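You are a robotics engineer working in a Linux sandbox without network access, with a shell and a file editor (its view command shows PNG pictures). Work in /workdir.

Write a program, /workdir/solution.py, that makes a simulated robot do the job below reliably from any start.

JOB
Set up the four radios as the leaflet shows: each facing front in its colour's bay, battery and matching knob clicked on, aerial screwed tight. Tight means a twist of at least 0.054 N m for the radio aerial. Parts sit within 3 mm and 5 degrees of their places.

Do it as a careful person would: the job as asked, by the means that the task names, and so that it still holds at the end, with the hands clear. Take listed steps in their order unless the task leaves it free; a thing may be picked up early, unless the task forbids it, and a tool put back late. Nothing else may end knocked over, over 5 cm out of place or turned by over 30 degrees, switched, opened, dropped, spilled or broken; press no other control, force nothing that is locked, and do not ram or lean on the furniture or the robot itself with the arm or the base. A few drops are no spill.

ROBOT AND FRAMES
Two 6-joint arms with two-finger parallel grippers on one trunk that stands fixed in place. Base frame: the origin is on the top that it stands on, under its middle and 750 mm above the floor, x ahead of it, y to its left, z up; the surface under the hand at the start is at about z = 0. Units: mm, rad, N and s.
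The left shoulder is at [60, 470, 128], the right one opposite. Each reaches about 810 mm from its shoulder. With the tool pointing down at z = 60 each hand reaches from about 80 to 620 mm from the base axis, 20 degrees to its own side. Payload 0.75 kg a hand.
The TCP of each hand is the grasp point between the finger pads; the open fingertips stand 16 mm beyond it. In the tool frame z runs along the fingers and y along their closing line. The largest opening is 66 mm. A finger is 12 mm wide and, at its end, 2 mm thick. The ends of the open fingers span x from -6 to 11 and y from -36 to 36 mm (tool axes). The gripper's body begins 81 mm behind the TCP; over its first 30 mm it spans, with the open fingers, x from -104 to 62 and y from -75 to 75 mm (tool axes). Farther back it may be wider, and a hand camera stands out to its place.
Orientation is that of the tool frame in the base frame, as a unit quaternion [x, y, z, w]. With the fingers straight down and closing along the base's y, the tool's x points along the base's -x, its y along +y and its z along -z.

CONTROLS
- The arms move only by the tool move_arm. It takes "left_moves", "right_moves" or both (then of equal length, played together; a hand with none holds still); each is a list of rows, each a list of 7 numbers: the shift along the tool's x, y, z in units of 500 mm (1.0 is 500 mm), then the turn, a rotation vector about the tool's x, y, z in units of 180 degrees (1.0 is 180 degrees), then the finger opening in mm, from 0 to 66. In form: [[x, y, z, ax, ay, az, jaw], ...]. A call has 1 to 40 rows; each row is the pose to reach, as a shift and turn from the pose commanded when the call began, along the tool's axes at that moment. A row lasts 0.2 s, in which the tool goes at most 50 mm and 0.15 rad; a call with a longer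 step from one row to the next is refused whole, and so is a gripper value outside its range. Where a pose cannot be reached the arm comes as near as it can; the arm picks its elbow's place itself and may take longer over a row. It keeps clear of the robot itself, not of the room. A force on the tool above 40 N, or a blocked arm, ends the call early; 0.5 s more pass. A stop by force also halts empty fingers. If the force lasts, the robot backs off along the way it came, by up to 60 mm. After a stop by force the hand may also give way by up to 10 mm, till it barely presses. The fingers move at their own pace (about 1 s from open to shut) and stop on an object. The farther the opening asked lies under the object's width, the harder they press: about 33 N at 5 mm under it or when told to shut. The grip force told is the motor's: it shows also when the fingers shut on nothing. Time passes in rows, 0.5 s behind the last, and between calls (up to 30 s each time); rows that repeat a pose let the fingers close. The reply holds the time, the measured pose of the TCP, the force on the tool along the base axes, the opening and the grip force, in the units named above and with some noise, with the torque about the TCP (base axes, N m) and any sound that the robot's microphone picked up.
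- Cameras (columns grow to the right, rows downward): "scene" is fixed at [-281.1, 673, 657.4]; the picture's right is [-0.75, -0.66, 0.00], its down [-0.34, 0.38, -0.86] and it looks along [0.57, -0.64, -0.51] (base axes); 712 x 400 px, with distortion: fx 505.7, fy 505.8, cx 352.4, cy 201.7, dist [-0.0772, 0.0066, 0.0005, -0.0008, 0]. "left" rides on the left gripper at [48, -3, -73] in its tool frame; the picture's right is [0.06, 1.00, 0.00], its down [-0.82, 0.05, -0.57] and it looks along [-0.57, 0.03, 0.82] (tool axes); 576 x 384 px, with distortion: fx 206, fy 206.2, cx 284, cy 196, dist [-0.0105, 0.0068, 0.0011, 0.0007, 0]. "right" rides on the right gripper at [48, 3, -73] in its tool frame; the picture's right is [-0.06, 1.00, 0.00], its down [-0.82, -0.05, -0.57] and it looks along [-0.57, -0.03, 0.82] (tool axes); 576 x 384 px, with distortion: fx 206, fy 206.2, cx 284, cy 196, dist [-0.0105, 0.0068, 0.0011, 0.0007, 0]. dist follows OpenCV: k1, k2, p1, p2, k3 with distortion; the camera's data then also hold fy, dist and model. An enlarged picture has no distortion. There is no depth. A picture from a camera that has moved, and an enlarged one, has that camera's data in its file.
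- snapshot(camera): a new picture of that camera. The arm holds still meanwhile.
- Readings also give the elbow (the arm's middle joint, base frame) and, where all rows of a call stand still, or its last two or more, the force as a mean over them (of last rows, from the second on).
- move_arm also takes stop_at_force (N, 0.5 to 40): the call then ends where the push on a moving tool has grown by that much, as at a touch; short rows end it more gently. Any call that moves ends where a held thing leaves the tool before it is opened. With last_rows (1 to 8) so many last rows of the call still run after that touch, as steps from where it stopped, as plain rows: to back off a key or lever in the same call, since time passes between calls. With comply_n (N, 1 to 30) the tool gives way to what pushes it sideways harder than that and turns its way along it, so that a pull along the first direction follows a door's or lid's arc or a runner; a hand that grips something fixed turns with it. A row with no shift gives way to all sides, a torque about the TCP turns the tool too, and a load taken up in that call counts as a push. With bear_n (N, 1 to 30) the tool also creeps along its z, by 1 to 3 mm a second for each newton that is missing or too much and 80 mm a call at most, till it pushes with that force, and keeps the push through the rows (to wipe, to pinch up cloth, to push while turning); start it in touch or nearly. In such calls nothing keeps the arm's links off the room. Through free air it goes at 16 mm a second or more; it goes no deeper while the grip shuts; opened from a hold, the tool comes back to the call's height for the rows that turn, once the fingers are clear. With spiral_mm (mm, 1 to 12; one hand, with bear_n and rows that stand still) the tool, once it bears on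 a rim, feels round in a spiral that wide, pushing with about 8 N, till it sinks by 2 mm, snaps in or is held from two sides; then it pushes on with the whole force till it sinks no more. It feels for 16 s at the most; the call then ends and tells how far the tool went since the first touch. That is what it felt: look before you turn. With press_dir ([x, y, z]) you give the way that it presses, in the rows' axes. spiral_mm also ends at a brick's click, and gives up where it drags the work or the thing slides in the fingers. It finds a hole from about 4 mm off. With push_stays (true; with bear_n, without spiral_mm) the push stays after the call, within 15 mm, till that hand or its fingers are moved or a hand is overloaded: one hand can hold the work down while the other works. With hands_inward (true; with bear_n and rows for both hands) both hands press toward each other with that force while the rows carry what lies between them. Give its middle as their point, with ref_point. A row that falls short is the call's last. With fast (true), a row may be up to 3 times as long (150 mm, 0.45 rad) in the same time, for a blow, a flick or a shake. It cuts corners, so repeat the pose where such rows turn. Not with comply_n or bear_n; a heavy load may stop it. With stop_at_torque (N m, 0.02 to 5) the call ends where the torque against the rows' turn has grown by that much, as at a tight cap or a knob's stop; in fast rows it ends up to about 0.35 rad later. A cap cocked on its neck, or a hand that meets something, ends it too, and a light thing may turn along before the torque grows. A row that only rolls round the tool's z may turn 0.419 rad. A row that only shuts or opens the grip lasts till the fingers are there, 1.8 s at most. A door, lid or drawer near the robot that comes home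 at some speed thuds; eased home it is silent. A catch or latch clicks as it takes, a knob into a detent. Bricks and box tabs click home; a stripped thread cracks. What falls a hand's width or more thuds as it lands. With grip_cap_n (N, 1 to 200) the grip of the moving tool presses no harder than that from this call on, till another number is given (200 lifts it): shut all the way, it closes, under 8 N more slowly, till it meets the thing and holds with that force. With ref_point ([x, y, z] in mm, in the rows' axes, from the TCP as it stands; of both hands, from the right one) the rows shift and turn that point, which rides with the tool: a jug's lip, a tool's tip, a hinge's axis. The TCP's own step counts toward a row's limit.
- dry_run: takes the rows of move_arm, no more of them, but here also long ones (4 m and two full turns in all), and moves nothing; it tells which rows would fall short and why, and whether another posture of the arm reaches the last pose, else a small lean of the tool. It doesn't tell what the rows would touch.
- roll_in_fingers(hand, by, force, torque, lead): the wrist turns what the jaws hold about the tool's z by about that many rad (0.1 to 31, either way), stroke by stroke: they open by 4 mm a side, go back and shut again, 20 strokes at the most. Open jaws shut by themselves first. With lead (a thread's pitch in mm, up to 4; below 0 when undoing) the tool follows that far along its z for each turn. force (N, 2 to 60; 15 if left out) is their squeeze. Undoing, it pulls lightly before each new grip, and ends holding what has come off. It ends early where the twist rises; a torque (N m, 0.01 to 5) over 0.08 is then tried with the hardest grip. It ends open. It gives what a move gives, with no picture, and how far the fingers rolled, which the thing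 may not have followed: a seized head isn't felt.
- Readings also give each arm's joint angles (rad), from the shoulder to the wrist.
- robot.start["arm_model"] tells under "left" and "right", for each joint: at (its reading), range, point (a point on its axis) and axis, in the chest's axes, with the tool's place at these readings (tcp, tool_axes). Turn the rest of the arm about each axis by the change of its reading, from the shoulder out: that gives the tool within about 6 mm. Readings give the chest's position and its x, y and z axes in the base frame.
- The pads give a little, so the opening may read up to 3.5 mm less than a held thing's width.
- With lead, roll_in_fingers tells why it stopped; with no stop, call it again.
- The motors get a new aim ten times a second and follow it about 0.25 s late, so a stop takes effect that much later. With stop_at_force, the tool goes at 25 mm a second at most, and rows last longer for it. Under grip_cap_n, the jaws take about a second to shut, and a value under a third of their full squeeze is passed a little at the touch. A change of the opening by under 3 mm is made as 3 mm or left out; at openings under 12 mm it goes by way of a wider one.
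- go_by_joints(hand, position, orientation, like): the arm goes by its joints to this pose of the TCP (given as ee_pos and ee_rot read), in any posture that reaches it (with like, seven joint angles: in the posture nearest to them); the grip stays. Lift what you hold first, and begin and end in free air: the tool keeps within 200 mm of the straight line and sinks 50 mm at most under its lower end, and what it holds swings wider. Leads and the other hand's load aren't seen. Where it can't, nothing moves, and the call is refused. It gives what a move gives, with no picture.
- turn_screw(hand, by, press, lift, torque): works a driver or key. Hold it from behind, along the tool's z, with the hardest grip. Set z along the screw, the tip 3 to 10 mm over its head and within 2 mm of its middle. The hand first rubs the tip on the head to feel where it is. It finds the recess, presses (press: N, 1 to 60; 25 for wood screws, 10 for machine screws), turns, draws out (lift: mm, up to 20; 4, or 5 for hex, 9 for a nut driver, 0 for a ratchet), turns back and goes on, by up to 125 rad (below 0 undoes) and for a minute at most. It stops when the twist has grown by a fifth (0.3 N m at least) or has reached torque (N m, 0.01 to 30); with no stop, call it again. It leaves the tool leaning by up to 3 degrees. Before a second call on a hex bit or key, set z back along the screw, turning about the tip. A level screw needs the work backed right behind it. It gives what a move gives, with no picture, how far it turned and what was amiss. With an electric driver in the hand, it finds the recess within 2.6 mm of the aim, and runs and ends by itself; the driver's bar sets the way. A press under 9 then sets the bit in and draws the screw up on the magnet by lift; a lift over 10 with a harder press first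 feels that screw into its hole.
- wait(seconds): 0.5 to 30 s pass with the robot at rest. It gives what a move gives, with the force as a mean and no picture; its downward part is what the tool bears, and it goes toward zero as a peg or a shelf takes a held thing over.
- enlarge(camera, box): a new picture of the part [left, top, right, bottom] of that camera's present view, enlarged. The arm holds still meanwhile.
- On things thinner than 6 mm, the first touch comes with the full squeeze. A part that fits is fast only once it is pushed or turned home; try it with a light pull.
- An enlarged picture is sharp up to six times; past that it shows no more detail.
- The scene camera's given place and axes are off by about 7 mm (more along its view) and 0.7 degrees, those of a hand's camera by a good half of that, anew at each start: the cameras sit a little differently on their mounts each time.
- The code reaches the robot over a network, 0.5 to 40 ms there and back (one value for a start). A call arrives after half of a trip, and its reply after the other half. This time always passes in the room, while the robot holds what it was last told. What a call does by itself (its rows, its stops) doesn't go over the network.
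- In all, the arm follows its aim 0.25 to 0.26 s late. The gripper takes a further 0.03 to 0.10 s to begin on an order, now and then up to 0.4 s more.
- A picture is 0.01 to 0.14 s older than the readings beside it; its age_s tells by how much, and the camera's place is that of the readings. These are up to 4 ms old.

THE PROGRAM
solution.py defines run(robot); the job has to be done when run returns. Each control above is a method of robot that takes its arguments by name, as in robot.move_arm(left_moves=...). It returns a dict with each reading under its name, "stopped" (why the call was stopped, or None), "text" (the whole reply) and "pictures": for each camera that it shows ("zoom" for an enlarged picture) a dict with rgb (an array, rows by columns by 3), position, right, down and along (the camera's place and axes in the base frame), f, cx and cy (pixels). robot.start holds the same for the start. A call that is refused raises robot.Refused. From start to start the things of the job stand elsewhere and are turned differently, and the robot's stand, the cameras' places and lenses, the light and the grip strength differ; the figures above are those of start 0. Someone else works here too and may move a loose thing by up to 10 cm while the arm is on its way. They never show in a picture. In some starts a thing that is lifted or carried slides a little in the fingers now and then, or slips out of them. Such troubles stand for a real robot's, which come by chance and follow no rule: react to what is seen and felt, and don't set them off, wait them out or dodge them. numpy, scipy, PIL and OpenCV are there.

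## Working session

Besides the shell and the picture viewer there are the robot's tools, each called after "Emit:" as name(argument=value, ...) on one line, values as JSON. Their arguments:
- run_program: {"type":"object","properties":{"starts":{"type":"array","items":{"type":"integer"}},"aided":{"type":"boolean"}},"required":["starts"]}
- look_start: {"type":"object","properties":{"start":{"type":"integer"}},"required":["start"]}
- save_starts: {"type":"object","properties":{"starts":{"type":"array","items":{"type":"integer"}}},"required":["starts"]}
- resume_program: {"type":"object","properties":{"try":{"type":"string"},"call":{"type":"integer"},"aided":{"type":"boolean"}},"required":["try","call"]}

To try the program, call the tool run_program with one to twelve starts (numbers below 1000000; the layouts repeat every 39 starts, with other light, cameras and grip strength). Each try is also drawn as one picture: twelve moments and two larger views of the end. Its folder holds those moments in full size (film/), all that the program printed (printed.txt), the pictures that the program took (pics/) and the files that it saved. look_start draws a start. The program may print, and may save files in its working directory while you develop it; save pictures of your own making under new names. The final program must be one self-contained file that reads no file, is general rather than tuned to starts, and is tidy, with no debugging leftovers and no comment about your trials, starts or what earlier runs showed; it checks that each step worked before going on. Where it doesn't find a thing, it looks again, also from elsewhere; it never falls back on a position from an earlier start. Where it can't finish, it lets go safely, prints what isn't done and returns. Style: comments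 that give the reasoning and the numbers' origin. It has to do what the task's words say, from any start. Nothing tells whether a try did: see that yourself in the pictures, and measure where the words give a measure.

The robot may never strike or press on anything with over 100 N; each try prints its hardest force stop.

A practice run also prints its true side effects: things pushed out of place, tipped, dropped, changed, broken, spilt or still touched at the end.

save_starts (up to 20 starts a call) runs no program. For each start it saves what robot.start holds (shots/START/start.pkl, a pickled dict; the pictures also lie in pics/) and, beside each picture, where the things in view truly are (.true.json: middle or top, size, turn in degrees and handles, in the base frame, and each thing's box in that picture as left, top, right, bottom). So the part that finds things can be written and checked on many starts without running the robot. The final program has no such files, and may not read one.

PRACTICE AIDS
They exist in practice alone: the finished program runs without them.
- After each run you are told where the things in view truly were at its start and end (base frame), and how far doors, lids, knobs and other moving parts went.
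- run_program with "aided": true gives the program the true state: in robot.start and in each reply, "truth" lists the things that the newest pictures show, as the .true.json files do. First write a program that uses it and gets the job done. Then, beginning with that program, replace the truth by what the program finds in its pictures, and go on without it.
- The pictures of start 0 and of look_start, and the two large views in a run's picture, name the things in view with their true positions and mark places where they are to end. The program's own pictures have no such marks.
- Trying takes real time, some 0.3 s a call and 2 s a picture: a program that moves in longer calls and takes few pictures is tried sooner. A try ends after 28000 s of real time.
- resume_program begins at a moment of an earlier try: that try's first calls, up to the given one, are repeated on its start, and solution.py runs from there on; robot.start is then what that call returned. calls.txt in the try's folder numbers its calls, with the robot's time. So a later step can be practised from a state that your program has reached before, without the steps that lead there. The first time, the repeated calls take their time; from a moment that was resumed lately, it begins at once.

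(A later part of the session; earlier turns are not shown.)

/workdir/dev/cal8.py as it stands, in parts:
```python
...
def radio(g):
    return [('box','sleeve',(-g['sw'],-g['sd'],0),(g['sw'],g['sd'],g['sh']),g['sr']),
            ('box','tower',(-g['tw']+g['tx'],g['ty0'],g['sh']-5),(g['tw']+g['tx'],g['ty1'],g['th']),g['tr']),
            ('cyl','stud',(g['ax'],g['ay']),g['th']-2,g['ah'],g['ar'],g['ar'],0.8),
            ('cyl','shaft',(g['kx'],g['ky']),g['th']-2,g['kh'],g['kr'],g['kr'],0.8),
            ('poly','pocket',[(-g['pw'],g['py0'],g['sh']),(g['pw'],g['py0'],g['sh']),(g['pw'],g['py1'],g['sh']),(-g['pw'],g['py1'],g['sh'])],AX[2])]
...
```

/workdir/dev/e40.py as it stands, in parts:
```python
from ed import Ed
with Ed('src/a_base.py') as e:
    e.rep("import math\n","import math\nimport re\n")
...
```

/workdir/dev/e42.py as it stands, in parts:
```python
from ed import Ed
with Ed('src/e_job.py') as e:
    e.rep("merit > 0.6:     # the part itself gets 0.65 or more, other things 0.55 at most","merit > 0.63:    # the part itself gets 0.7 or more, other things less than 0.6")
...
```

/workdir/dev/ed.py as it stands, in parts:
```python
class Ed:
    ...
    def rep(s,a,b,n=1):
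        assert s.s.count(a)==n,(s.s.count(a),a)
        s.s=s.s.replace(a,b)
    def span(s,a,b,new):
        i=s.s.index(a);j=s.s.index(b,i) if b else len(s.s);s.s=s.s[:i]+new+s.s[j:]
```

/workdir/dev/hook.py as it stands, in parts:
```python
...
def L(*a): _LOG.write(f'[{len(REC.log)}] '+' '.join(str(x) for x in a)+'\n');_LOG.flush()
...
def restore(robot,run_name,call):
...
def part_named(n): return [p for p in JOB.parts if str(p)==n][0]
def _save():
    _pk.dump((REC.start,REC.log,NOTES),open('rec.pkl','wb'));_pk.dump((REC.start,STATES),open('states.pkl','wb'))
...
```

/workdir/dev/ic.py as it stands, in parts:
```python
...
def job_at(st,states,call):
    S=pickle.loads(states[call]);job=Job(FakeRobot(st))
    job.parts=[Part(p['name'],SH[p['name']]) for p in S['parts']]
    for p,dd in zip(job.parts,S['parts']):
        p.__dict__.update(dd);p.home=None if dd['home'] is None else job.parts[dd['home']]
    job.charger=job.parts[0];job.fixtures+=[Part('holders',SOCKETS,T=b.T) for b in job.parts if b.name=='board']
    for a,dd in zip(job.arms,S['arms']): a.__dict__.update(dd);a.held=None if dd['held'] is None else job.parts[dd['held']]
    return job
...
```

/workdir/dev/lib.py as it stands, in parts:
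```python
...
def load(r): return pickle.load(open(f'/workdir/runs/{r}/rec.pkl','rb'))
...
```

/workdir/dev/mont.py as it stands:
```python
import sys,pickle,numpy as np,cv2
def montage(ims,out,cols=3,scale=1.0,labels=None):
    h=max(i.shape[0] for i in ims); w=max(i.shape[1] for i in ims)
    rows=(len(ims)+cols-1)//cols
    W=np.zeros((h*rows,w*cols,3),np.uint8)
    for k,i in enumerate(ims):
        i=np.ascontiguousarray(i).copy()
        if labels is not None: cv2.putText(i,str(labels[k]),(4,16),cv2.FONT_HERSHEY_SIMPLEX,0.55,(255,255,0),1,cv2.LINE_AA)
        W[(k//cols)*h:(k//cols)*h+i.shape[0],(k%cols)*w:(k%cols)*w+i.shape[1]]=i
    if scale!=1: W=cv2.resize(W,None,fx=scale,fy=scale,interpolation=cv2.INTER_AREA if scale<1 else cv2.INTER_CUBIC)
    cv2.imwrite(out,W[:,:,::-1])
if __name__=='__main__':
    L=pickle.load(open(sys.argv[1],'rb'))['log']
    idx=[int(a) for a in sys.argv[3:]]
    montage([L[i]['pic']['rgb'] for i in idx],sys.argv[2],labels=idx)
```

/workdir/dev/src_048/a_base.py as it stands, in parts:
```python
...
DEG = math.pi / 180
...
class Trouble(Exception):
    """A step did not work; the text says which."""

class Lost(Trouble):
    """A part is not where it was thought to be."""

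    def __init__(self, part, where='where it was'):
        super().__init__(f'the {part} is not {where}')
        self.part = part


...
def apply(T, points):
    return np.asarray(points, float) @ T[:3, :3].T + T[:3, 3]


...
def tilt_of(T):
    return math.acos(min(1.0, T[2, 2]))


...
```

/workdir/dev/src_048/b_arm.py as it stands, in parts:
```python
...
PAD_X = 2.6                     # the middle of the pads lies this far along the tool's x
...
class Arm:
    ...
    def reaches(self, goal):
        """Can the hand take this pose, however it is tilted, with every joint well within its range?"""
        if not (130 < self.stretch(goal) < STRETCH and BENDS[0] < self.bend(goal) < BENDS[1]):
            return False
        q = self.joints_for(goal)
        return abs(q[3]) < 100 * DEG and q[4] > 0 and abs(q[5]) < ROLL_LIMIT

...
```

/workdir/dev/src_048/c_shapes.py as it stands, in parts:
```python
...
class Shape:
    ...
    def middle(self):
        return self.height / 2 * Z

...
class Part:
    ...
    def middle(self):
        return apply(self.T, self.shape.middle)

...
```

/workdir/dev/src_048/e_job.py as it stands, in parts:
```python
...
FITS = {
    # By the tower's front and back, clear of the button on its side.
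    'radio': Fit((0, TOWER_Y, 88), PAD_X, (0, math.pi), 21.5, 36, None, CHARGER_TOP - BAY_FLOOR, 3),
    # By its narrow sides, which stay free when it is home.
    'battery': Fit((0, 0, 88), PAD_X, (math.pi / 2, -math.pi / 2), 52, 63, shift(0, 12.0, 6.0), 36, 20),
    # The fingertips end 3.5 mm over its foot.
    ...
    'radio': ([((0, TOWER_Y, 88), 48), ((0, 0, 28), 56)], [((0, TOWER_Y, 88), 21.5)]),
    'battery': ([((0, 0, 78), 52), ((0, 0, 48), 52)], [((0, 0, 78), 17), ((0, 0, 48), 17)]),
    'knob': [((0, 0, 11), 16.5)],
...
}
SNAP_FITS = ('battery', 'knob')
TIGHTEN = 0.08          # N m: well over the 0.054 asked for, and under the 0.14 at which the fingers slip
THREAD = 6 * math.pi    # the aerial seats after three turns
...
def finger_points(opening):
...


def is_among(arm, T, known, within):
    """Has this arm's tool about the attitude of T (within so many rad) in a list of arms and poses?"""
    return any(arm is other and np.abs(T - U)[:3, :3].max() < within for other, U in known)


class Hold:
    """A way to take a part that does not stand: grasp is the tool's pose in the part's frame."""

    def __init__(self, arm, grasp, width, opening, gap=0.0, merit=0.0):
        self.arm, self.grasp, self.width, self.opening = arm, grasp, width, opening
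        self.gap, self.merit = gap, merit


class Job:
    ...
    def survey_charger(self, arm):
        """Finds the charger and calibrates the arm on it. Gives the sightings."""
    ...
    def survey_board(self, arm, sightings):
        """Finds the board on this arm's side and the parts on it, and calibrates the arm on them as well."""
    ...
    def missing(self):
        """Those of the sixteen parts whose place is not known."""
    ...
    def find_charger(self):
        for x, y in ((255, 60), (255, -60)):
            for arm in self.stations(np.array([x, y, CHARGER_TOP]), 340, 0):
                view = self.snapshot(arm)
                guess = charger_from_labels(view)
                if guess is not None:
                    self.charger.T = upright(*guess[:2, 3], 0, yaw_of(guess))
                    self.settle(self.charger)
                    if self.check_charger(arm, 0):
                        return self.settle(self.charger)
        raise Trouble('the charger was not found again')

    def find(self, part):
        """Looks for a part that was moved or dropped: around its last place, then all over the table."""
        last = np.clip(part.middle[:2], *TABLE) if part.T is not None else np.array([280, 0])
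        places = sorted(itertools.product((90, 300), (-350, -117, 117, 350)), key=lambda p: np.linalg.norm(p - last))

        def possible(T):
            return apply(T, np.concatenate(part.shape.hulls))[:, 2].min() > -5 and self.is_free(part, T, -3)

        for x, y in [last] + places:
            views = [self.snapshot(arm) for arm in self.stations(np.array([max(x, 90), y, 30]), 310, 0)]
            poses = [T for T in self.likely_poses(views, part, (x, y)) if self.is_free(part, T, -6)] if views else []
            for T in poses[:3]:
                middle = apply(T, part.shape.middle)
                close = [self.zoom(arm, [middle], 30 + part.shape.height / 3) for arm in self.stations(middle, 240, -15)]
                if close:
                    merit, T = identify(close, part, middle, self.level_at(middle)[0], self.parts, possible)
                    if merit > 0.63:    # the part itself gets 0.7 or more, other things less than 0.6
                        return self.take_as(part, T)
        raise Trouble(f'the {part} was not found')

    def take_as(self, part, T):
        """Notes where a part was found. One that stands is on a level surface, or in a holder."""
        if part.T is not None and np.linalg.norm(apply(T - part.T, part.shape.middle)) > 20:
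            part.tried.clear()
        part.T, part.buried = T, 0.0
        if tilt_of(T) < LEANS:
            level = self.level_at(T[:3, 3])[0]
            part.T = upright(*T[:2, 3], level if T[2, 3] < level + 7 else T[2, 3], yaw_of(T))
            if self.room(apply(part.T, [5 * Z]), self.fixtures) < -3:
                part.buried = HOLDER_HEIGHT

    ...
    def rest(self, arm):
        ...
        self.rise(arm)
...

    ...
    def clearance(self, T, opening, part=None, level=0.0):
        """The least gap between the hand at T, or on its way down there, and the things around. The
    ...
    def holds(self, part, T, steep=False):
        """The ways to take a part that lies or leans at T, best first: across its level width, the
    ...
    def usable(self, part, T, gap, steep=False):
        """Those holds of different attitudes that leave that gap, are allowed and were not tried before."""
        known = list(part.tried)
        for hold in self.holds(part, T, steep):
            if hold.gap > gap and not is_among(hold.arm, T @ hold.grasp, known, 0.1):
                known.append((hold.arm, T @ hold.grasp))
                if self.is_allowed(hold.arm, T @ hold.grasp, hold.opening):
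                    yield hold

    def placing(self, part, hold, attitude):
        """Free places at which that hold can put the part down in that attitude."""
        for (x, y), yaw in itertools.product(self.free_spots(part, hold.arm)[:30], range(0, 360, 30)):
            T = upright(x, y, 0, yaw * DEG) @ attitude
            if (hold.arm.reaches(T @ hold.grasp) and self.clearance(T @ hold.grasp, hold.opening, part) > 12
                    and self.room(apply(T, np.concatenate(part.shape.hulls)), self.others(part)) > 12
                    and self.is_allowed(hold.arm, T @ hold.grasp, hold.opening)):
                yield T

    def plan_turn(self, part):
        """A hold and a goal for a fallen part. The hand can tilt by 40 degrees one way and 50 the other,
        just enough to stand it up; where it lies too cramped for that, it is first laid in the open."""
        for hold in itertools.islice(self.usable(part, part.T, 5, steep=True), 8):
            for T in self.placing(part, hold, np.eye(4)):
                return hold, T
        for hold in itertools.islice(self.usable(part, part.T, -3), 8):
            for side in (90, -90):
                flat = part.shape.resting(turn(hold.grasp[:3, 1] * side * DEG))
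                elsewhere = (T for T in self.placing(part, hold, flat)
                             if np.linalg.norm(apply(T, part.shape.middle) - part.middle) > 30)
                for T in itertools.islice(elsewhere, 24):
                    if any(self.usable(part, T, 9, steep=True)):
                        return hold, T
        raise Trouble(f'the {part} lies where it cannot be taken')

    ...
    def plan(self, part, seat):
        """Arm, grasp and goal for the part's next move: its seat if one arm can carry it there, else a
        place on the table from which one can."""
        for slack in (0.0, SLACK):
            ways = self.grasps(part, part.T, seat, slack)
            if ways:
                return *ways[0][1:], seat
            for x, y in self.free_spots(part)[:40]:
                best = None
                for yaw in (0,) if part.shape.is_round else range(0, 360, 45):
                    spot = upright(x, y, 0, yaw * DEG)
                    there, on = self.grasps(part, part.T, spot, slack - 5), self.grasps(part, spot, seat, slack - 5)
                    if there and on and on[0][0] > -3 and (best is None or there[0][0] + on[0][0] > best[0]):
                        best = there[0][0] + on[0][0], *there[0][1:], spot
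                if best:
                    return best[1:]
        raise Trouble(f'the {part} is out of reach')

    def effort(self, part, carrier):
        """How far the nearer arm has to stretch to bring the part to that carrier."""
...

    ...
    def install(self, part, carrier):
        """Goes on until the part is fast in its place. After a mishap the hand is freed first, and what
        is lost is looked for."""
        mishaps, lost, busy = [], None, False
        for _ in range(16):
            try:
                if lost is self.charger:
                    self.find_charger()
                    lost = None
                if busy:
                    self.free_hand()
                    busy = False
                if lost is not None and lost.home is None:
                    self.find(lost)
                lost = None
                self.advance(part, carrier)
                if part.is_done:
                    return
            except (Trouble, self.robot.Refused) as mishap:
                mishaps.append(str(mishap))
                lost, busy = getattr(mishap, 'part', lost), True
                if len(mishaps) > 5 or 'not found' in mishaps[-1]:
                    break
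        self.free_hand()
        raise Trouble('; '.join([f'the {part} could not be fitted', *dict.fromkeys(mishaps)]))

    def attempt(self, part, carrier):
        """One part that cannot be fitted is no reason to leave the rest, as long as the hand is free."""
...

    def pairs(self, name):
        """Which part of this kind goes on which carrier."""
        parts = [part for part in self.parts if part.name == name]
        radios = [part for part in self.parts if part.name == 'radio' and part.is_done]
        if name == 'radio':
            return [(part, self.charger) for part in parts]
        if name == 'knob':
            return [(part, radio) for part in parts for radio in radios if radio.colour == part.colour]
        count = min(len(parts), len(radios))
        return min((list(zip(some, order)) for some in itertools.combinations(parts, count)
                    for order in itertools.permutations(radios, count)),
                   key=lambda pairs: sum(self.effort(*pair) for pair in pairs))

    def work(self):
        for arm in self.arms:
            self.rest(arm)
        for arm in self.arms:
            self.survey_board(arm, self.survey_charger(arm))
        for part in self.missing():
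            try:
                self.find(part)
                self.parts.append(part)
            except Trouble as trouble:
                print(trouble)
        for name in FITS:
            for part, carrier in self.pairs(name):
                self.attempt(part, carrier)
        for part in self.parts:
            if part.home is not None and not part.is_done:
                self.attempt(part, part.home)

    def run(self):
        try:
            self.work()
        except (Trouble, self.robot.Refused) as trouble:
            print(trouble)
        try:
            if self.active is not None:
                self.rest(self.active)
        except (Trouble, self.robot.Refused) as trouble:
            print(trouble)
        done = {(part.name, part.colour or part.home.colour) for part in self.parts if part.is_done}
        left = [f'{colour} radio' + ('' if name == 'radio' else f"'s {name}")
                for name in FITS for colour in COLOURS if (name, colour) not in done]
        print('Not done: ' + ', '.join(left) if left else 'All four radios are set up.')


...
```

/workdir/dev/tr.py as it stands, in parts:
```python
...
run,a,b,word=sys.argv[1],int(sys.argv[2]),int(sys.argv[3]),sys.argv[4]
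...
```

```bash
cd /workdir; grep -c DROP runs/048*/log.txt; for s in 158 163 165; do echo == $s; grep -n "DROP\|MISHAP\|FOUND\|TURN\|IDENT\|install\|thud" runs/048_start$s/log.txt | cut -d: -f2- | cut -c1-200 | grep -B2 -A22 "DROP" | grep -v "^--" | tail -n 62; done
```

```text
runs/048_start158/log.txt:6
runs/048_start159/log.txt:5
runs/048_start160/log.txt:2
runs/048_start161/log.txt:5
runs/048_start162/log.txt:4
runs/048_start163/log.txt:6
runs/048_start164/log.txt:6
runs/048_start165/log.txt:7
== 158
[131]   TURN green radio right merit 17.0 open 35.5 pick z [ 4.9  1.  -8.7] x up 0.50 goal [ 160. -150.    0.] tilt 0 z [ 6.9  0.  -7.2]
[210] install yellow radio charger
[249] install blue radio charger
[263] DROP blue radio
[264]   MISHAP the blue radio is not in the fingers any more __init__ dropped
[285]   IDENT 4 views merit 0.74 [337.4 196.8  63.6] tilt 1
[285]   FOUND AGAIN blue radio [337.9 197.1  62.2] tilt 0 yaw -94 buried 0.0
[360] install battery green radio
[374]   MISHAP the battery is not in the fingers any more __init__ dropped
[399]   IDENT 3 views merit 0.89 [ 251.  -303.9   31.9] tilt 101
[399]   FOUND AGAIN battery [ 251.  -303.9   31.9] tilt 101 yaw -82 buried 0.0
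[400]   TURN battery right merit 10.4 open 66 pick z [-5.2  0.7 -8.5] x up 0.49 goal [ 114.  -150.     8.5] tilt 90 z [ 6.6 -0.  -7.5]
[444]   TURN battery right merit 14.9 open 66 pick z [-6.4  0.  -7.7] x up 0.64 goal [ 160. -150.    0.] tilt 0 z [ 7.7 -0.  -6.4]
[535] install battery blue radio
[584] install battery yellow radio
[599] DROP battery
[600]   MISHAP the battery is not in the fingers any more __init__ dropped
[626]   IDENT 3 views merit 0.85 [219.2 332.9  28.3] tilt 90
[626]   FOUND AGAIN battery [219.2 332.9  28.3] tilt 90 yaw -36 buried 0.0
[637]   MISHAP the battery lies where it cannot be taken plan_turn g
[651]   MISHAP the battery lies where it cannot be taken plan_turn g
[665]   MISHAP the battery lies where it cannot be taken plan_turn g
[679]   MISHAP the battery lies where it cannot be taken plan_turn g
[693]   MISHAP the battery lies where it cannot be taken plan_turn g
[696]   MISHAP the battery could not be fitted; the battery is not in the fingers any more; the battery lies where it cannot be taken install _install
[696] install battery red radio
[745] install green knob green radio
[788] install blue knob blue radio
[822] install red knob red radio
[822]   MISHAP the red knob lies where it cannot be taken plan_turn g
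[825]   MISHAP the red knob lies where it cannot be taken plan_turn g
[828]   MISHAP the red knob lies where it cannot be taken plan_turn g
[831]   MISHAP the red knob lies where it cannot be taken plan_turn g
[834]   MISHAP the red knob lies where it cannot be taken plan_turn g
[837]   MISHAP the red knob lies where it cannot be taken plan_turn g
[840]   MISHAP the red knob could not be fitted; the red knob lies where it cannot be taken install _install
[840] install yellow knob yellow radio
[875] install aerial green radio
[890] DROP aerial
[891]   MISHAP the aerial is not in the fingers any more __init__ dropped
[912]   IDENT 1 views merit 0.21 [ 134.1 -387.7   52.6] tilt 85
[954]   IDENT 4 views merit 0.81 [332.8 -91.9   8.9] tilt 90
[954]   FOUND AGAIN aerial [332.8 -91.9   8.9] tilt 90 yaw 60 buried 0.0
[954]   TURN aerial right merit 1.3 open 21 pick z [-5.6  3.2 -7.7] x up -0.64 goal [ 350.2 -183.1    6.9] tilt 90 z [-5.2  3.7 -7.7]
[997]   TURN aerial right merit 13.6 open 28 pick z [ 5.2 -3.8 -7.7] x up -0.64 goal [ 325. -165.    0.] tilt 0 z [ 7.6 -0.8 -6.4]
[1108] install aerial blue radio
[1124] DROP aerial
[1125]   MISHAP the aerial is not in the fingers any more __init__ dropped
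[1158]   IDENT 4 views merit 0.83 [ 221.2 -382.    46.8] tilt 22
[1158]   FOUND AGAIN aerial [ 221.2 -382.    46.8] tilt 22 yaw 3 buried 0.0
[1159]   TURN aerial right merit 15.4 open 28 pick z [ 0.7 -1.6 -9.8] x up 0.17 goal [ 325. -165.    0.] tilt 0 z [-0.9  1.9 -9.8]
[1259] install aerial red radio
[1316] install aerial yellow radio
[1331] DROP aerial
[1332]   MISHAP the aerial is not in the fingers any more __init__ dropped
[1359]   IDENT 4 views merit 0.76 [177.1 233.7  42.1] tilt 14
[1359]   FOUND AGAIN aerial [177.1 233.7  42.1] tilt 14 yaw -1 buried 0.0
[1359]   TURN aerial left merit 13.3 open 28 pick z [ -0.    0.8 -10. ] x up 0.00 goal [265.  90.   0.] tilt 0 z [-1.9 -1.1 -9.7]
[1362]   MISHAP the aerial is not where it was __init__ turn_up
[1389]   IDENT 4 views merit 0.75 [177.2 233.4  42. ] tilt 14
[1389]   FOUND AGAIN aerial [177.2 233.4  42. ] tilt 14 yaw 0 buried 0.0
[1389]   TURN aerial left merit 13.1 open 28 pick z [ -0.    0.7 -10. ] x up -0.00 goal [265.  90.   0.] tilt 0 z [-2.1 -1.2 -9.7]
== 163
[387]   MISHAP the battery is not in the fingers any more __init__ dropped
[388]   !! move_arm ['heard: thud, thud']
[411]   IDENT 4 views merit 0.40 [278.8 444.9  30.9] tilt 89
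[420]   IDENT 4 views merit 0.22 [307.9 232.4  32.9] tilt 74
[434]   IDENT 3 views merit 0.35 [190.7 394.9  41. ] tilt 80
[452]   IDENT 4 views merit 0.40 [254.  175.9  33.1] tilt 79
[461]   IDENT 4 views merit 0.27 [291.2 178.1  49.2] tilt 78
[474]   IDENT 3 views merit 0.33 [189.1 397.7  37.5] tilt 87
[498]   IDENT 4 views merit 0.38 [247.5 174.8  41.2] tilt 100
[510]   IDENT 3 views merit 0.34 [137.7 404.5  26.9] tilt 86
[522]   IDENT 4 views merit 0.31 [-70.4 255.8  25.2] tilt 90
[537]   IDENT 2 views merit 0.28 [306.5  20.5  79.7] tilt 33
[547]   IDENT 4 views merit 0.21 [314.5  91.7  50.8] tilt 109
[556]   IDENT 4 views merit 0.46 [283.1 112.4  34.6] tilt 90
[571]   IDENT 1 views merit 0.53 [-67.1  50.8  48.4] tilt 24
[580]   IDENT 4 views merit 0.38 [243.5 164.2  12. ] tilt 87
[589]   IDENT 3 views merit 0.37 [224.2 137.8  85.4] tilt 29
[606]   IDENT 3 views merit 0.30 [328.1  31.5  24.6] tilt 91
[611]   IDENT 2 views merit 0.23 [310.9  19.5  72.4] tilt 46
[620]   IDENT 4 views merit 0.45 [ 278.3 -180.1   28.2] tilt 87
[646]   IDENT 3 views merit 0.34 [214.4   3.5  54.1] tilt 40
[765]   MISHAP the battery could not be fitted; the battery is not in the fingers any more; the battery was not found install _install
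[765] install battery blue radio
[780] DROP battery
[781]   MISHAP the battery is not in the fingers any more __init__ dropped
[802]   IDENT 4 views merit 0.74 [311.  294.1  48.2] tilt 105
[802]   FOUND AGAIN battery [311.  294.1  48.2] tilt 105 yaw 90 buried 0.0
[806]   TURN battery left merit 15.4 open 31 pick z [ 0.3  5.  -8.7] x up 0.50 goal [139.8 278.   26. ] tilt 90 z [-6.1 -3.5 -7.1]
[850]   TURN battery left merit 17.3 open 31 pick z [ 6.6  3.8 -6.4] x up 0.77 goal [100. 255.   0.] tilt 0 z [-5.6 -3.2 -7.7]
[943] install green knob green radio
[989] install blue knob blue radio
[993]   MISHAP the blue knob is not where it was __init__ pick
[1015]   IDENT 4 views merit 0.91 [ 284.8 -233.5   20.6] tilt 0
[1015]   FOUND AGAIN blue knob [ 284.8 -233.4   17.5] tilt 0 yaw 0 buried 0.0
[1091] install red knob red radio
[1164] install yellow knob yellow radio
[1205] install aerial red radio
[1221] DROP aerial
[1222]   MISHAP the aerial is not in the fingers any more __init__ dropped
[1245]   IDENT 4 views merit 0.35 [239.5 -89.3  40.2] tilt 88
[1255]   IDENT 4 views merit 0.27 [ 249.2 -122.1   35.6] tilt 91
[1270]   IDENT 2 views merit 0.07 [ 104.3 -362.4   28.3] tilt 123
[1297]   IDENT 1 views merit 0.24 [ 150.  -404.7   26.7] tilt 63
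[1333]   IDENT 3 views merit 0.88 [ 81.8 -66.3   7.6] tilt 90
[1333]   FOUND AGAIN aerial [ 81.8 -66.3   7.6] tilt 90 yaw -54 buried 0.0
[1341]   TURN aerial right merit 14.8 open 28 pick z [-4.1 -2.9 -8.7] x up 0.50 goal [ 140.6 -194.1    6.6] tilt 90 z [-1.7  4.7 -8.7]
[1395]   TURN aerial left merit 13.6 open 28 pick z [ 2.2 -6.  -7.7] x up -0.64 goal [130. 165.   0.] tilt 0 z [ 7.2  2.6 -6.4]
[1541] install aerial yellow radio
[1605] install aerial green radio
[1673] install aerial blue radio
[1687] DROP aerial
[1688]   MISHAP the aerial is not in the fingers any more __init__ dropped
[1717]   IDENT 4 views merit 0.14 [258.3 155.   44.6] tilt 118
[1758]   IDENT 4 views merit 0.37 [233.6 146.4  45. ] tilt 62
[1786]   IDENT 3 views merit 0.91 [54.8 90.2  7.9] tilt 89
[1786]   FOUND AGAIN aerial [54.8 90.2  7.9] tilt 89 yaw -133 buried 0.0
[1807]   MISHAP the aerial lies where it cannot be taken plan_turn g
[1829]   MISHAP the aerial lies where it cannot be taken plan_turn g
[1851]   MISHAP the aerial lies where it cannot be taken plan_turn g
[1873]   MISHAP the aerial lies where it cannot be taken plan_turn g
[1895]   MISHAP the aerial lies where it cannot be taken plan_turn g
[1898]   MISHAP the aerial could not be fitted; the aerial is not in the fingers any more; the aerial lies where it cannot be taken install _install
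== 165
[471] DROP battery
[472]   MISHAP the battery is not in the fingers any more __init__ dropped
[498]   IDENT 3 views merit 0.87 [ 269.5 -417.    42.6] tilt 79
[498]   FOUND AGAIN battery [ 269.5 -417.    42.6] tilt 79 yaw -104 buried 0.0
[501]   TURN battery right merit 14.8 open 66 pick z [ 5.  -0.6 -8.6] x up -0.50 goal [ 115. -180.    0.] tilt 0 z [ 0.  -7.6 -6.5]
[595] install battery red radio
[610] DROP battery
[611]   MISHAP the battery is not in the fingers any more __init__ dropped
[632]   IDENT 4 views merit 0.93 [310.2 326.2  70.4] tilt 0
[632]   FOUND AGAIN battery [310.2 326.1  70.4] tilt 0 yaw -90 buried 0.0
[682] install battery yellow radio
[695]   MISHAP the battery is not in the fingers any more __init__ dropped
[716]   IDENT 4 views merit 0.87 [305.7 200.3  56.3] tilt 0
[716]   FOUND AGAIN battery [305.8 200.5  55. ] tilt 0 yaw -90 buried 13.5
[764] install blue knob blue radio
[801] install green knob green radio
[817]   MISHAP the green knob is not in the fingers any more __init__ dropped
[849]   IDENT 4 views merit 0.96 [ 240.  -420.    19.9] tilt 179
[849]   FOUND AGAIN green knob [ 240.  -420.    19.9] tilt 179 yaw 180 buried 0.0
[853]   TURN green knob right merit 13.7 open 30.5 pick z [-5.4  5.4 -6.4] x up 0.77 goal [ 132.2 -173.2    8.5] tilt 90 z [-1.6  6.1 -7.7]
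[902]   TURN green knob right merit 14.9 open 30.5 pick z [ 1.7 -6.2 -7.7] x up 0.64 goal [ 130. -165.    0.] tilt 0 z [ 5.4  5.4 -6.4]
[994] install red knob red radio
[1009] DROP red knob
[1010]   MISHAP the red knob is not in the fingers any more __init__ dropped
[1034]   IDENT 4 views merit 0.92 [246.8 287.3  18.8] tilt 0
[1034]   FOUND AGAIN red knob [246.8 287.3  17.5] tilt 0 yaw 180 buried 0.0
[1067] install yellow knob yellow radio
[1108] install aerial green radio
[1124] DROP aerial
[1125]   MISHAP the aerial is not in the fingers any more __init__ dropped
[1149]   IDENT 4 views merit 0.84 [ 275.6 -391.2   18.1] tilt 90
[1149]   FOUND AGAIN aerial [ 275.6 -391.2   18.1] tilt 90 yaw -58 buried 0.0
[1154]   TURN aerial right merit 3.5 open 28 pick z [ 1.5  0.9 -9.8] x up -0.17 goal [ 153.2 -144.4    7. ] tilt 90 z [ 1.3  1.1 -9.9]
[1179]   MISHAP the aerial is not where it was __init__ turn_up
[1206]   IDENT 4 views merit 0.80 [ 275.6 -391.2   18.1] tilt 90
[1206]   FOUND AGAIN aerial [ 275.6 -391.2   18.1] tilt 90 yaw -58 buried 0.0
[1211]   TURN aerial right merit 3.4 open 21 pick z [ 2.9  1.8 -9.4] x up -0.34 goal [ 159.6 -155.7    6.7] tilt 90 z [ 3.2  1.  -9.4]
[1237]   MISHAP the aerial is not where it was __init__ turn_up
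[1264]   IDENT 4 views merit 0.81 [ 276.  -391.5   18.1] tilt 90
[1264]   FOUND AGAIN aerial [ 276.  -391.5   18.1] tilt 90 yaw -58 buried 0.0
[1268]   TURN aerial right merit 3.1 open 21 pick z [ -0.  -0. -10.] x up -0.00 goal [ 159.6 -155.7    6.7] tilt 90 z [ -0.1  -0.  -10. ]
[1292]   MISHAP the aerial is not where it was __init__ turn_up
[1319]   IDENT 4 views merit 0.84 [ 276.1 -391.5   18.2] tilt 90
[1319]   FOUND AGAIN aerial [ 276.1 -391.5   18.2] tilt 90 yaw -57 buried 0.0
[1325]   TURN aerial right merit 2.9 open 21 pick z [-1.5 -0.9 -9.8] x up 0.17 goal [ 118.4 -136.2    6.9] tilt 90 z [ 0.7 -1.6 -9.8]
[1348]   MISHAP the aerial is not where it was __init__ turn_up
[1375]   IDENT 4 views merit 0.80 [ 276.1 -391.5   18. ] tilt 90
[1375]   FOUND AGAIN aerial [ 276.1 -391.5   18. ] tilt 90 yaw -58 buried 0.0
[1380]   TURN aerial right merit 2.7 open 21 pick z [-2.9 -1.8 -9.4] x up 0.34 goal [ 122.6 -134.9    7. ] tilt 90 z [ 0.8 -3.4 -9.4]
[1408]   MISHAP the aerial is not where it was __init__ turn_up
[1411]   MISHAP the aerial could not be fitted; the aerial is not in the fingers any more; the aerial is not where it was install _install
[1411] install aerial blue radio
[1478] install aerial red radio
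[1496] DROP aerial
[1497]   MISHAP the aerial is not in the fingers any more __init__ dropped
[1535]   IDENT 4 views merit 0.78 [232.7 347.4  41.2] tilt 1
[1535]   FOUND AGAIN aerial [232.5 347.1  40. ] tilt 0 yaw -1 buried 13.5
[1599] install aerial yellow radio
[1614] DROP aerial
[1615]   MISHAP the aerial is not in the fingers any more __init__ dropped
[1641]   IDENT 4 views merit 0.75 [231.2 227.3  42.1] tilt 0
[1641]   FOUND AGAIN aerial [231.3 227.3  40. ] tilt 0 yaw 168 buried 13.5
```

```bash
cd /workdir/dev; python - <<'E'
from lib import *
ims=[];lab=[]
for run,a,b in(('048_start158',615,627),('048_start165',1139,1160)):
    st,log,notes=load(run)
    for i in range(a,b):
        n,k,r=log[i]
        if n=='enlarge': ims.append(list(r['pictures'].values())[0]['rgb']);lab.append(run[-3:]+' '+str(i))
montage(ims[:9],'pics/a.png',labels=lab,scale=0.8)
E
python tr.py 048_start165 1168 1182 aerial | cut -c1-200;  awk -F'[][]' '$2>=1154 && $2<=1180' ../runs/048_start165/log.txt | cut -c1-230
```

```text
1168 1r dz -2 jaw 28  [ 280. -383.   51.] w 28.0 F [-0.3, -0.2, 1.6] [('a', 271, -389, 16, -57, 90)]
1169 1r dz -3 jaw 28  [ 281. -383.   49.] w 28.0 F [1.2, -0.3, 1.6] [('a', 271, -389, 16, -57, 90)]
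1170 1r dz -3 jaw 28  [ 280. -384.   46.] w 28.0 F [-0.4, 0.2, 2.5] [('a', 271, -389, 16, -57, 90)]
1171 1r dz -2 jaw 28  [ 280. -384.   43.] w 28.0 F [-0.2, 0.2, 1.7] [('a', 271, -389, 16, -57, 90)]
1172 1r dz -3 jaw 28  [ 279. -384.   41.] w 28.2 F [0.0, -0.7, 2.2] [('a', 271, -389, 16, -57, 90)]
1173 1r dz -3 jaw 28  [ 280. -384.   40.] w 27.8 F [-5.7, -2.9, 19.5] [('a', 271, -389, 16, -57, 90)]
1174 1r dz 3 jaw 28  [ 280. -384.   40.] w 27.8 F [-2.6, -2.1, 15.4] [('a', 271, -389, 16, -57, 90)]
1175 1r dz 6 jaw 28  [ 280. -383.   41.] w 28.0 F [-0.3, 0.3, -2.4] [('a', 271, -389, 16, -57, 90)]
1176 2r dz -0 jaw 42  [ 281. -382.   41.] w 41.9 F [-0.8, -0.3, -1.0] [('a', 271, -389, 16, -57, 90)]
1177 6r dz 53 jaw 42  [ 286. -382.   92.] w 41.9 F [0.1, 0.3, -3.0] [('a', 271, -389, 16, -57, 90)]
1178 2r dz -0 jaw 66  [ 287. -382.   93.] w 65.9 F [0.6, 0.7, -1.1] [('a', 271, -389, 16, -57, 90)]
1179 2r dz -0 jaw 66  [ 287. -382.   94.] w 65.9 F [0.8, 0.7, -1.2] [('a', 271, -389, 16, -57, 90)]
1180 7r dz 52 jaw 66  [ 286. -384.  146.] w 65.9 F [1.1, 0.0, -2.4] [('a', 271, -389, 16, -57, 90)]
1181 2r dz -0 jaw 66  [ 286. -384.  147.] w 65.9 F [1.4, -0.8, -1.6] [('a', 271, -389, 16, -57, 90)]
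[1154]   TURN aerial right merit 3.5 open 28 pick z [ 1.5  0.9 -9.8] x up -0.17 goal [ 153.2 -144.4    7. ] tilt 90 z [ 1.3  1.1 -9.9]
[1157]     sight 152 aerial  sup 0.96 n 95 d [-0.2 -0.6 -0.9 -0.2  0.1 -0. ]
[1175]      landed [ -0.7  -0.2 -15.3] [-0.9 -0.2  0. ] F [-2.6 -2.1 15.4]
[1179]   MISHAP the aerial is not where it was __init__ turn_up
```

View /workdir/pics/a.png

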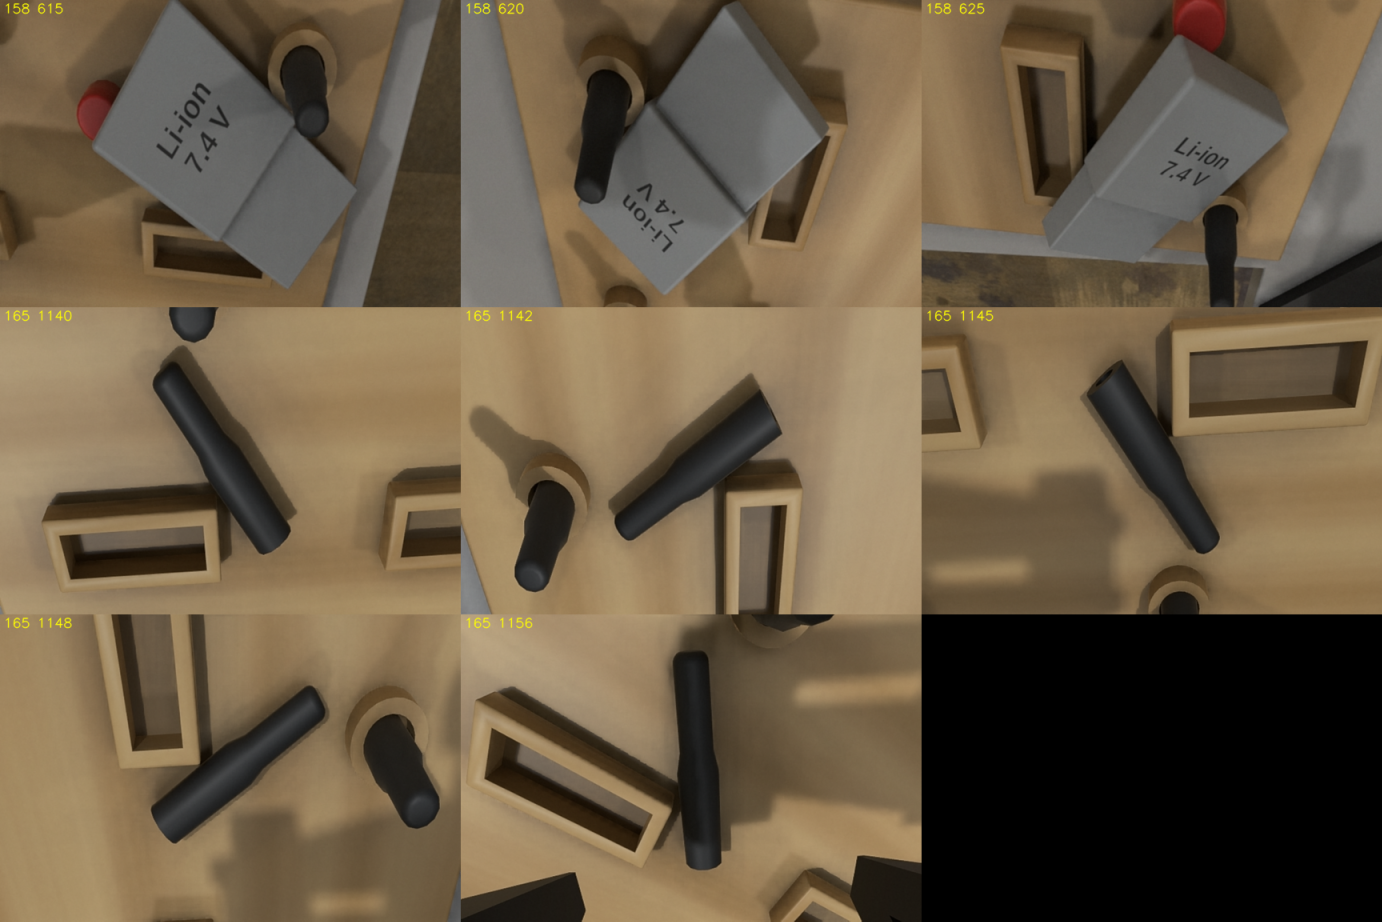

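```bash
cd /workdir/dev; awk -F'[][]' '$2>=626 && $2<=640' ../runs/048_start158/log.txt | cut -c1-200; awk -F'[][]' '$2>=1786 && $2<=1807' ../runs/048_start163/log.txt | cut -c1-200
python - <<'E'
from ed import Ed
with Ed('src/e_job.py') as e:
    e.span('''    'battery': ([((0, 0, 78), 52)''','''}
SNAP_FITS''','''    'battery': ([((0, 0, 78), 52), ((0, 0, 48), 52), ((0, -2, 14), 48)], [((0, 0, 78), 17), ((0, 0, 48), 17)]),
    'knob': [((0, 0, 11), 16.5)],
    'aerial': [((0, 0, 22), 14), ((0, 0, 46), 10.5), ((0, 0, 7), 14)],
''')
    e.rep('''            if (hold.arm.reaches(T @ hold.grasp) and self.clearance(T @ hold.grasp, hold.opening, part) > 12
''','''            if apply(T @ hold.grasp, finger_points(hold.opening))[:, 2].min() < -2:
                return      # the fingers would meet the table first
            if (hold.arm.reaches(T @ hold.grasp) and self.clearance(T @ hold.grasp, hold.opening, part) > 12
''')
E
cat > hc.py <<'E'
from ic import *
import time
def case(run,call,name,near):
    d='/workdir/runs/'+run;st,log,_=load(run);states=pickle.load(open(d+'/states.pkl','rb'))[1]
    job=job_at(st,states,call);part=min((p for p in job.parts if p.name==name),key=lambda p:np.linalg.norm(p.middle[:2]-near))
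    job.is_allowed=lambda *a:True
    print(run,part.middle)
    for steep in (True,False):
        for h in job.holds(part,part.T,steep)[:6]: print('  ',steep,h.arm.side,'gap %.1f merit %.1f'%(h.gap,h.merit),h.width,h.opening,apply(h.grasp,(PAD_X,0,13)).round(),(part.T@h.grasp)[:3,2])
    t=time.time()
    try: h,T=job.plan_turn(part);print('  plan',h.gap,apply(h.grasp,(PAD_X,0,13)).round(),T[:3,3],tilt_of(T)/DEG,time.time()-t)
    except Trouble as e: print('  ',e)
case('048_start158',626,'battery',(219,333));case('048_start165',1149,'aerial',(275,-391));case('048_start163',1786,'aerial',(55,90))
E
python hc.py
```

```text
[626]   IDENT 3 views merit 0.85 [219.2 332.9  28.3] tilt 90
[626]   FOUND AGAIN battery [219.2 332.9  28.3] tilt 90 yaw -36 buried 0.0
[627]      not allowed [191.4 300.7  36. ] [ 6.4  3.3 -7. ]
[628]      not allowed [191.3 299.2  34.3] [ 6.7  4.6 -5.8]
[629]      not allowed [195.7 307.2  36.7] [ 3.4 -2.5 -9.1]
[630]      not allowed [198.8 311.4  36.7] [ 3.4 -2.5 -9.1]
[631]      not allowed [191.4 300.7  36. ] [ 6.4  3.3 -7. ]
[632]      not allowed [191.8 302.4  37.6] [ 5.9  1.9 -7.9]
[633]      not allowed [192.4 304.3  38.8] [ 5.2  0.5 -8.5]
[634]      not allowed [193.3 306.2  39.7] [ 4.4 -1.  -8.9]
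[635]      not allowed [199.  314.   39.7] [ 2.3 -3.8 -8.9]
[636]      not allowed [196.  310.6  40.5] [ 4.4 -1.  -8.9]
[637]      not allowed [191.3 299.2  34.3] [ 6.7  4.6 -5.8]
[637]   MISHAP the battery lies where it cannot be taken plan_turn g
[1786]   IDENT 3 views merit 0.91 [54.8 90.2  7.9] tilt 89
[1786]   FOUND AGAIN aerial [54.8 90.2  7.9] tilt 89 yaw -133 buried 0.0
[1787]      not allowed [53.8 91.1 16.1] [ 4.7 -4.3 -7.7]
[1788]      not allowed [55.3 89.7 18.1] [ 5.7 -5.2 -6.4]
[1789]      not allowed [56.7 88.4 19.4] [ 4.7 -4.3 -7.7]
[1790]      not allowed [53.8 91.1 16.1] [ 4.7 -4.3 -7.7]
[1791]      not allowed [55.3 89.7 18.1] [ 5.7 -5.2 -6.4]
[1792]      not allowed [56.7 88.4 19.4] [ 4.7 -4.3 -7.7]
[1797]      not allowed [70.  76.3 14.1] [-5.7  5.2 -6.4]
[1799]      not allowed [70.  76.3 14.1] [-5.7  5.2 -6.4]
[1801]      not allowed [67.6 78.5 18.1] [-5.7  5.2 -6.4]
[1803]      not allowed [67.6 78.5 18.1] [-5.7  5.2 -6.4]
[1804]      not allowed [60.  85.5 20.9] [ 2.5 -2.3 -9.4]
[1805]      not allowed [55.  90.  17.7] [ 3.7 -3.4 -8.7]
[1806]      not allowed [56.4 88.8 19.1] [ 2.5 -2.3 -9.4]
[1807]      not allowed [58.3 87.  20.3] [ 3.7 -3.4 -8.7]
[1807]   MISHAP the aerial lies where it cannot be taken plan_turn g
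048_start158 [219.21 332.89  28.27]
   True left gap 14.5 merit 14.8 52 66 [ 0.  0. 78.] [ 0.64  0.33 -0.7 ]
   True left gap 11.4 merit 13.1 52 59 [ 0.  0. 78.] [ 0.64  0.33 -0.7 ]
   True left gap 8.4 merit 11.6 52 59 [ 0.  0. 78.] [ 0.67  0.46 -0.58]
   True left gap 5.5 merit 10.5 52 66 [ 0.  0. 78.] [ 0.67  0.46 -0.58]
   False left gap 12.7 merit 15.2 52 66 [ 0. -4. 78.] [ 0.34 -0.25 -0.91]
   False left gap 12.7 merit 15.2 52 66 [ 0. -4. 78.] [ 0.34 -0.25 -0.91]
   False left gap 14.5 merit 14.8 52 66 [ 0.  0. 78.] [ 0.64  0.33 -0.7 ]
   False left gap 14.4 merit 14.7 52 66 [ 0.  0. 78.] [ 0.59  0.19 -0.79]
   False left gap 14.2 merit 14.6 52 66 [ 0.  0. 78.] [ 0.52  0.05 -0.85]
   False left gap 14.2 merit 14.4 52 66 [ 0.  0. 78.] [ 0.44 -0.1  -0.89]
  plan 14.529472025711396 [ 0.  0. 78.] [100. 255.   0.] 0.0 1.2585797309875488
048_start165 [ 275.56 -391.22   18.06]
   False right gap 9.6 merit 12.2 10.5 24.5 [ 0.  0. 46.] [-0.29 -0.18 -0.94]
   False right gap 9.1 merit 11.5 10.5 24.5 [ 0.  0. 46.] [-0.15 -0.09 -0.98]
   False right gap 7.5 merit 10.9 10.5 24.5 [-3. -3. 47.] [-0.15 -0.09 -0.98]
   False right gap 10.5 merit 10.8 10.5 17.5 [ 0.  0. 46.] [-0.29 -0.18 -0.94]
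   False right gap 9.9 merit 10.6 10.5 17.5 [ 0.  0. 46.] [-0.15 -0.09 -0.98]
   False right gap 8.5 merit 10.2 10.5 17.5 [-3. -3. 47.] [-0.15 -0.09 -0.98]
  plan 9.587562632109396 [ 0.  0. 46.] [ 123.73 -134.64    6.99] 89.99999999999999 3.614656686782837
048_start163 [54.8  90.18  7.87]
   True left gap 12.3 merit 14.9 14 28 [ 0.  0. 22.] [ 0.47 -0.43 -0.77]
   True left gap 20.6 merit 13.5 14 28 [ 0.  0. 22.] [ 0.57 -0.52 -0.64]
   True left gap 12.3 merit 13.1 14 21 [ 0.  0. 22.] [ 0.47 -0.43 -0.77]
   True left gap 29.9 merit 12.9 10.5 24.5 [ 0.  0. 46.] [ 0.47 -0.43 -0.77]
   True left gap 8.8 merit 12.4 14 28 [ 0.  0. 22.] [ 0.47 -0.43 -0.77]
   True left gap 20.6 merit 11.7 14 21 [ 0.  0. 22.] [ 0.57 -0.52 -0.64]
   False left gap 12.3 merit 14.9 14 28 [ 0.  0. 22.] [ 0.47 -0.43 -0.77]
   False left gap 20.6 merit 13.5 14 28 [ 0.  0. 22.] [ 0.57 -0.52 -0.64]
   False left gap 12.3 merit 13.1 14 21 [ 0.  0. 22.] [ 0.47 -0.43 -0.77]
   False left gap 29.9 merit 12.9 10.5 24.5 [ 0.  0. 46.] [ 0.47 -0.43 -0.77]
   False left gap 19.9 merit 12.8 10.5 24.5 [ 0.  0. 46.] [ 0.37 -0.34 -0.87]
   False left gap 8.8 merit 12.4 14 28 [ 0.  0. 22.] [ 0.47 -0.43 -0.77]
  plan 12.315637878633595 [ 0.  0. 22.] [130. 165.   0.] 0.0 1.5121712684631348
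```

```bash
cd /workdir/dev; python - <<'E'
from ed import Ed
with Ed('src/a_base.py') as e:
    e.rep('''class Lost(Trouble):''','''class DeadEnd(Trouble):
    """Trying again at once would change nothing."""


class Lost(Trouble):''')
with Ed('src/e_job.py') as e:
    e.span('''    """Has this arm's tool about''','''

class Hold:''','''    """Is this arm's tool pose T in a list of arms and poses, to within so many rad and 12 mm?"""
    return any(arm is other and np.all(np.abs(T - U)[:3] < (within, within, within, 12)) for other, U in known)
''')
    e.rep('''        raise Trouble(f'the {part} was not found')''','''        if part in self.parts:
            self.parts.remove(part)
        raise DeadEnd(f'the {part} was not found')''')
    e.rep('''        raise Trouble('the charger was not found again')''','''        raise DeadEnd('the charger was not found again')''')
    e.rep('''        if part.T is not None and np.linalg.norm(apply(T - part.T, part.shape.middle)) > 20:
            part.tried.clear()
''','')
    e.rep('''Those holds of different attitudes that''','''Those holds, all different, that''')
    e.rep("raise Trouble(f'the {part} lies where","raise DeadEnd(f'the {part} lies where")
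    e.rep("raise Trouble(f'the {part} is out of reach","raise DeadEnd(f'the {part} is out of reach")
    e.rep("""        mishaps, lost, busy = [], None, False
""","""        mishaps, lost, busy = [], None, False
        part.tried.clear()
""")
    e.rep("""or 'not found' in mishaps[-1]:""","""or isinstance(mishap, DeadEnd):""")
    e.span('''    def pairs(self, name):''','''    def run(self):''','''    def pairs(self, name):
        """The parts of this kind that are still to be done, each with its carrier."""
        kind = [part for part in self.parts if part.name == name]
        loose = [part for part in kind if part.home is None]
        bare = [part for part in self.parts
                if part.name == 'radio' and part.is_done and all(other.home is not part for other in kind)]
        if name == 'radio':
            pairs = [(part, self.charger) for part in loose]
        elif name == 'knob':
            pairs = [(part, radio) for part in loose for radio in bare if radio.colour == part.colour]
        else:
            count = min(len(loose), len(bare))
            pairs = min((list(zip(some, order)) for some in itertools.combinations(loose, count)
                         for order in itertools.permutations(bare, count)),
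                        key=lambda pairs: sum(self.effort(*pair) for pair in pairs))
        return pairs + [(part, part.home) for part in kind if part.home is not None and not part.is_done]

    def work(self):
        for arm in self.arms:
            self.rest(arm)
        for arm in self.arms:
            self.survey_board(arm, self.survey_charger(arm))
        # What was hidden or hemmed in the first time round may be free the second, its neighbours being gone.
        for _ in range(2):
            for part in self.missing():
                try:
                    self.find(part)
                    self.parts.append(part)
                except Trouble as trouble:
                    print(trouble)
            for name in FITS:
                for part, carrier in self.pairs(name):
                    self.attempt(part, carrier)

''')
E
grep -n "tried" ../src/*.py; cat > x16.py <<'E'
_CASES={'048_start158':626,'048_start165':1149,'048_start163':1786,'047_start135':712}
def run(robot):
    x=robot.start['left_joint angles']
    for name,call in _CASES.items():
        log=_pk.load(open(f'/workdir/dev/j_{name}.pkl','rb'))
        if abs(log-robot.start['time_s'])<3: break
    job=restore(robot,name,call)
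    try:
        if name=='047_start135':
            p=part_named('yellow knob');p.home=None;job.find(p)
        for k in dict(a=('battery',),b=('aerial',),c=('knob',))[{'158':'a','165':'b','163':'b','135':'c'}[name[-3:]]]:
            prs=job.pairs(k);prs.sort(key=lambda pc:-tilt_of(pc[0].T))
            job.attempt(*prs[0]);print(prs[0][0],prs[0][0].is_done)
    except Exception: L(_tb.format_exc());print(_tb.format_exc().strip().split('\n')[-1])
    finally: _save()
E
python - <<'E'
import pickle
for name,call in {'048_start158':626,'048_start165':1149,'048_start163':1786,'047_start135':712}.items():
    l=open(f'/workdir/runs/{name}/calls.txt').read().split('\n')[call-1];print(l)
    pickle.dump(float(l.split()[1]),open(f'/workdir/dev/j_{name}.pkl','wb'))
E
./build.sh dev/hook.py dev/x16.py; sed -n 708,716p ../runs/047_start135/calls.txt
```

```text
../src/c_shapes.py:175:        self.tried = []         # arms and tool poses with which it could not be taken where it is
../src/d_vision.py:260:    tried quickly. What the fingers and the known parts cover is left out."""
../src/d_vision.py:359:    A fallen part may lean on anything, so every attitude is tried, from coarse to fine."""
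../src/e_job.py:473:            if far > STRETCH + slack or max(rolls) > ROLL_LIMIT or is_among(arm, tools[0], part.tried, 0.3):
../src/e_job.py:496:        part.tried.append((arm, part.T @ grasp))
../src/e_job.py:539:        part.tried.clear()
../src/e_job.py:610:        """Those holds, all different, that leave that gap, are allowed and were not tried before."""
../src/e_job.py:611:        known = list(part.tried)
../src/e_job.py:649:        part.tried.append((arm, part.T @ hold.grasp))
../src/e_job.py:926:        part.tried.clear()
626 1088.1 s enlarge
1149 1844.3 s enlarge
1786 3624.2 s enlarge
712 896.2 s dry_run
2263 solution.py
708 884.5 s move_arm
709 886.6 s move_arm
710 887.5 s move_arm
711 896.1 s move_arm
712 896.2 s dry_run
713 900.0 s move_arm
714 900.0 s snapshot
715 904.3 s move_arm
716 904.4 s snapshot
```

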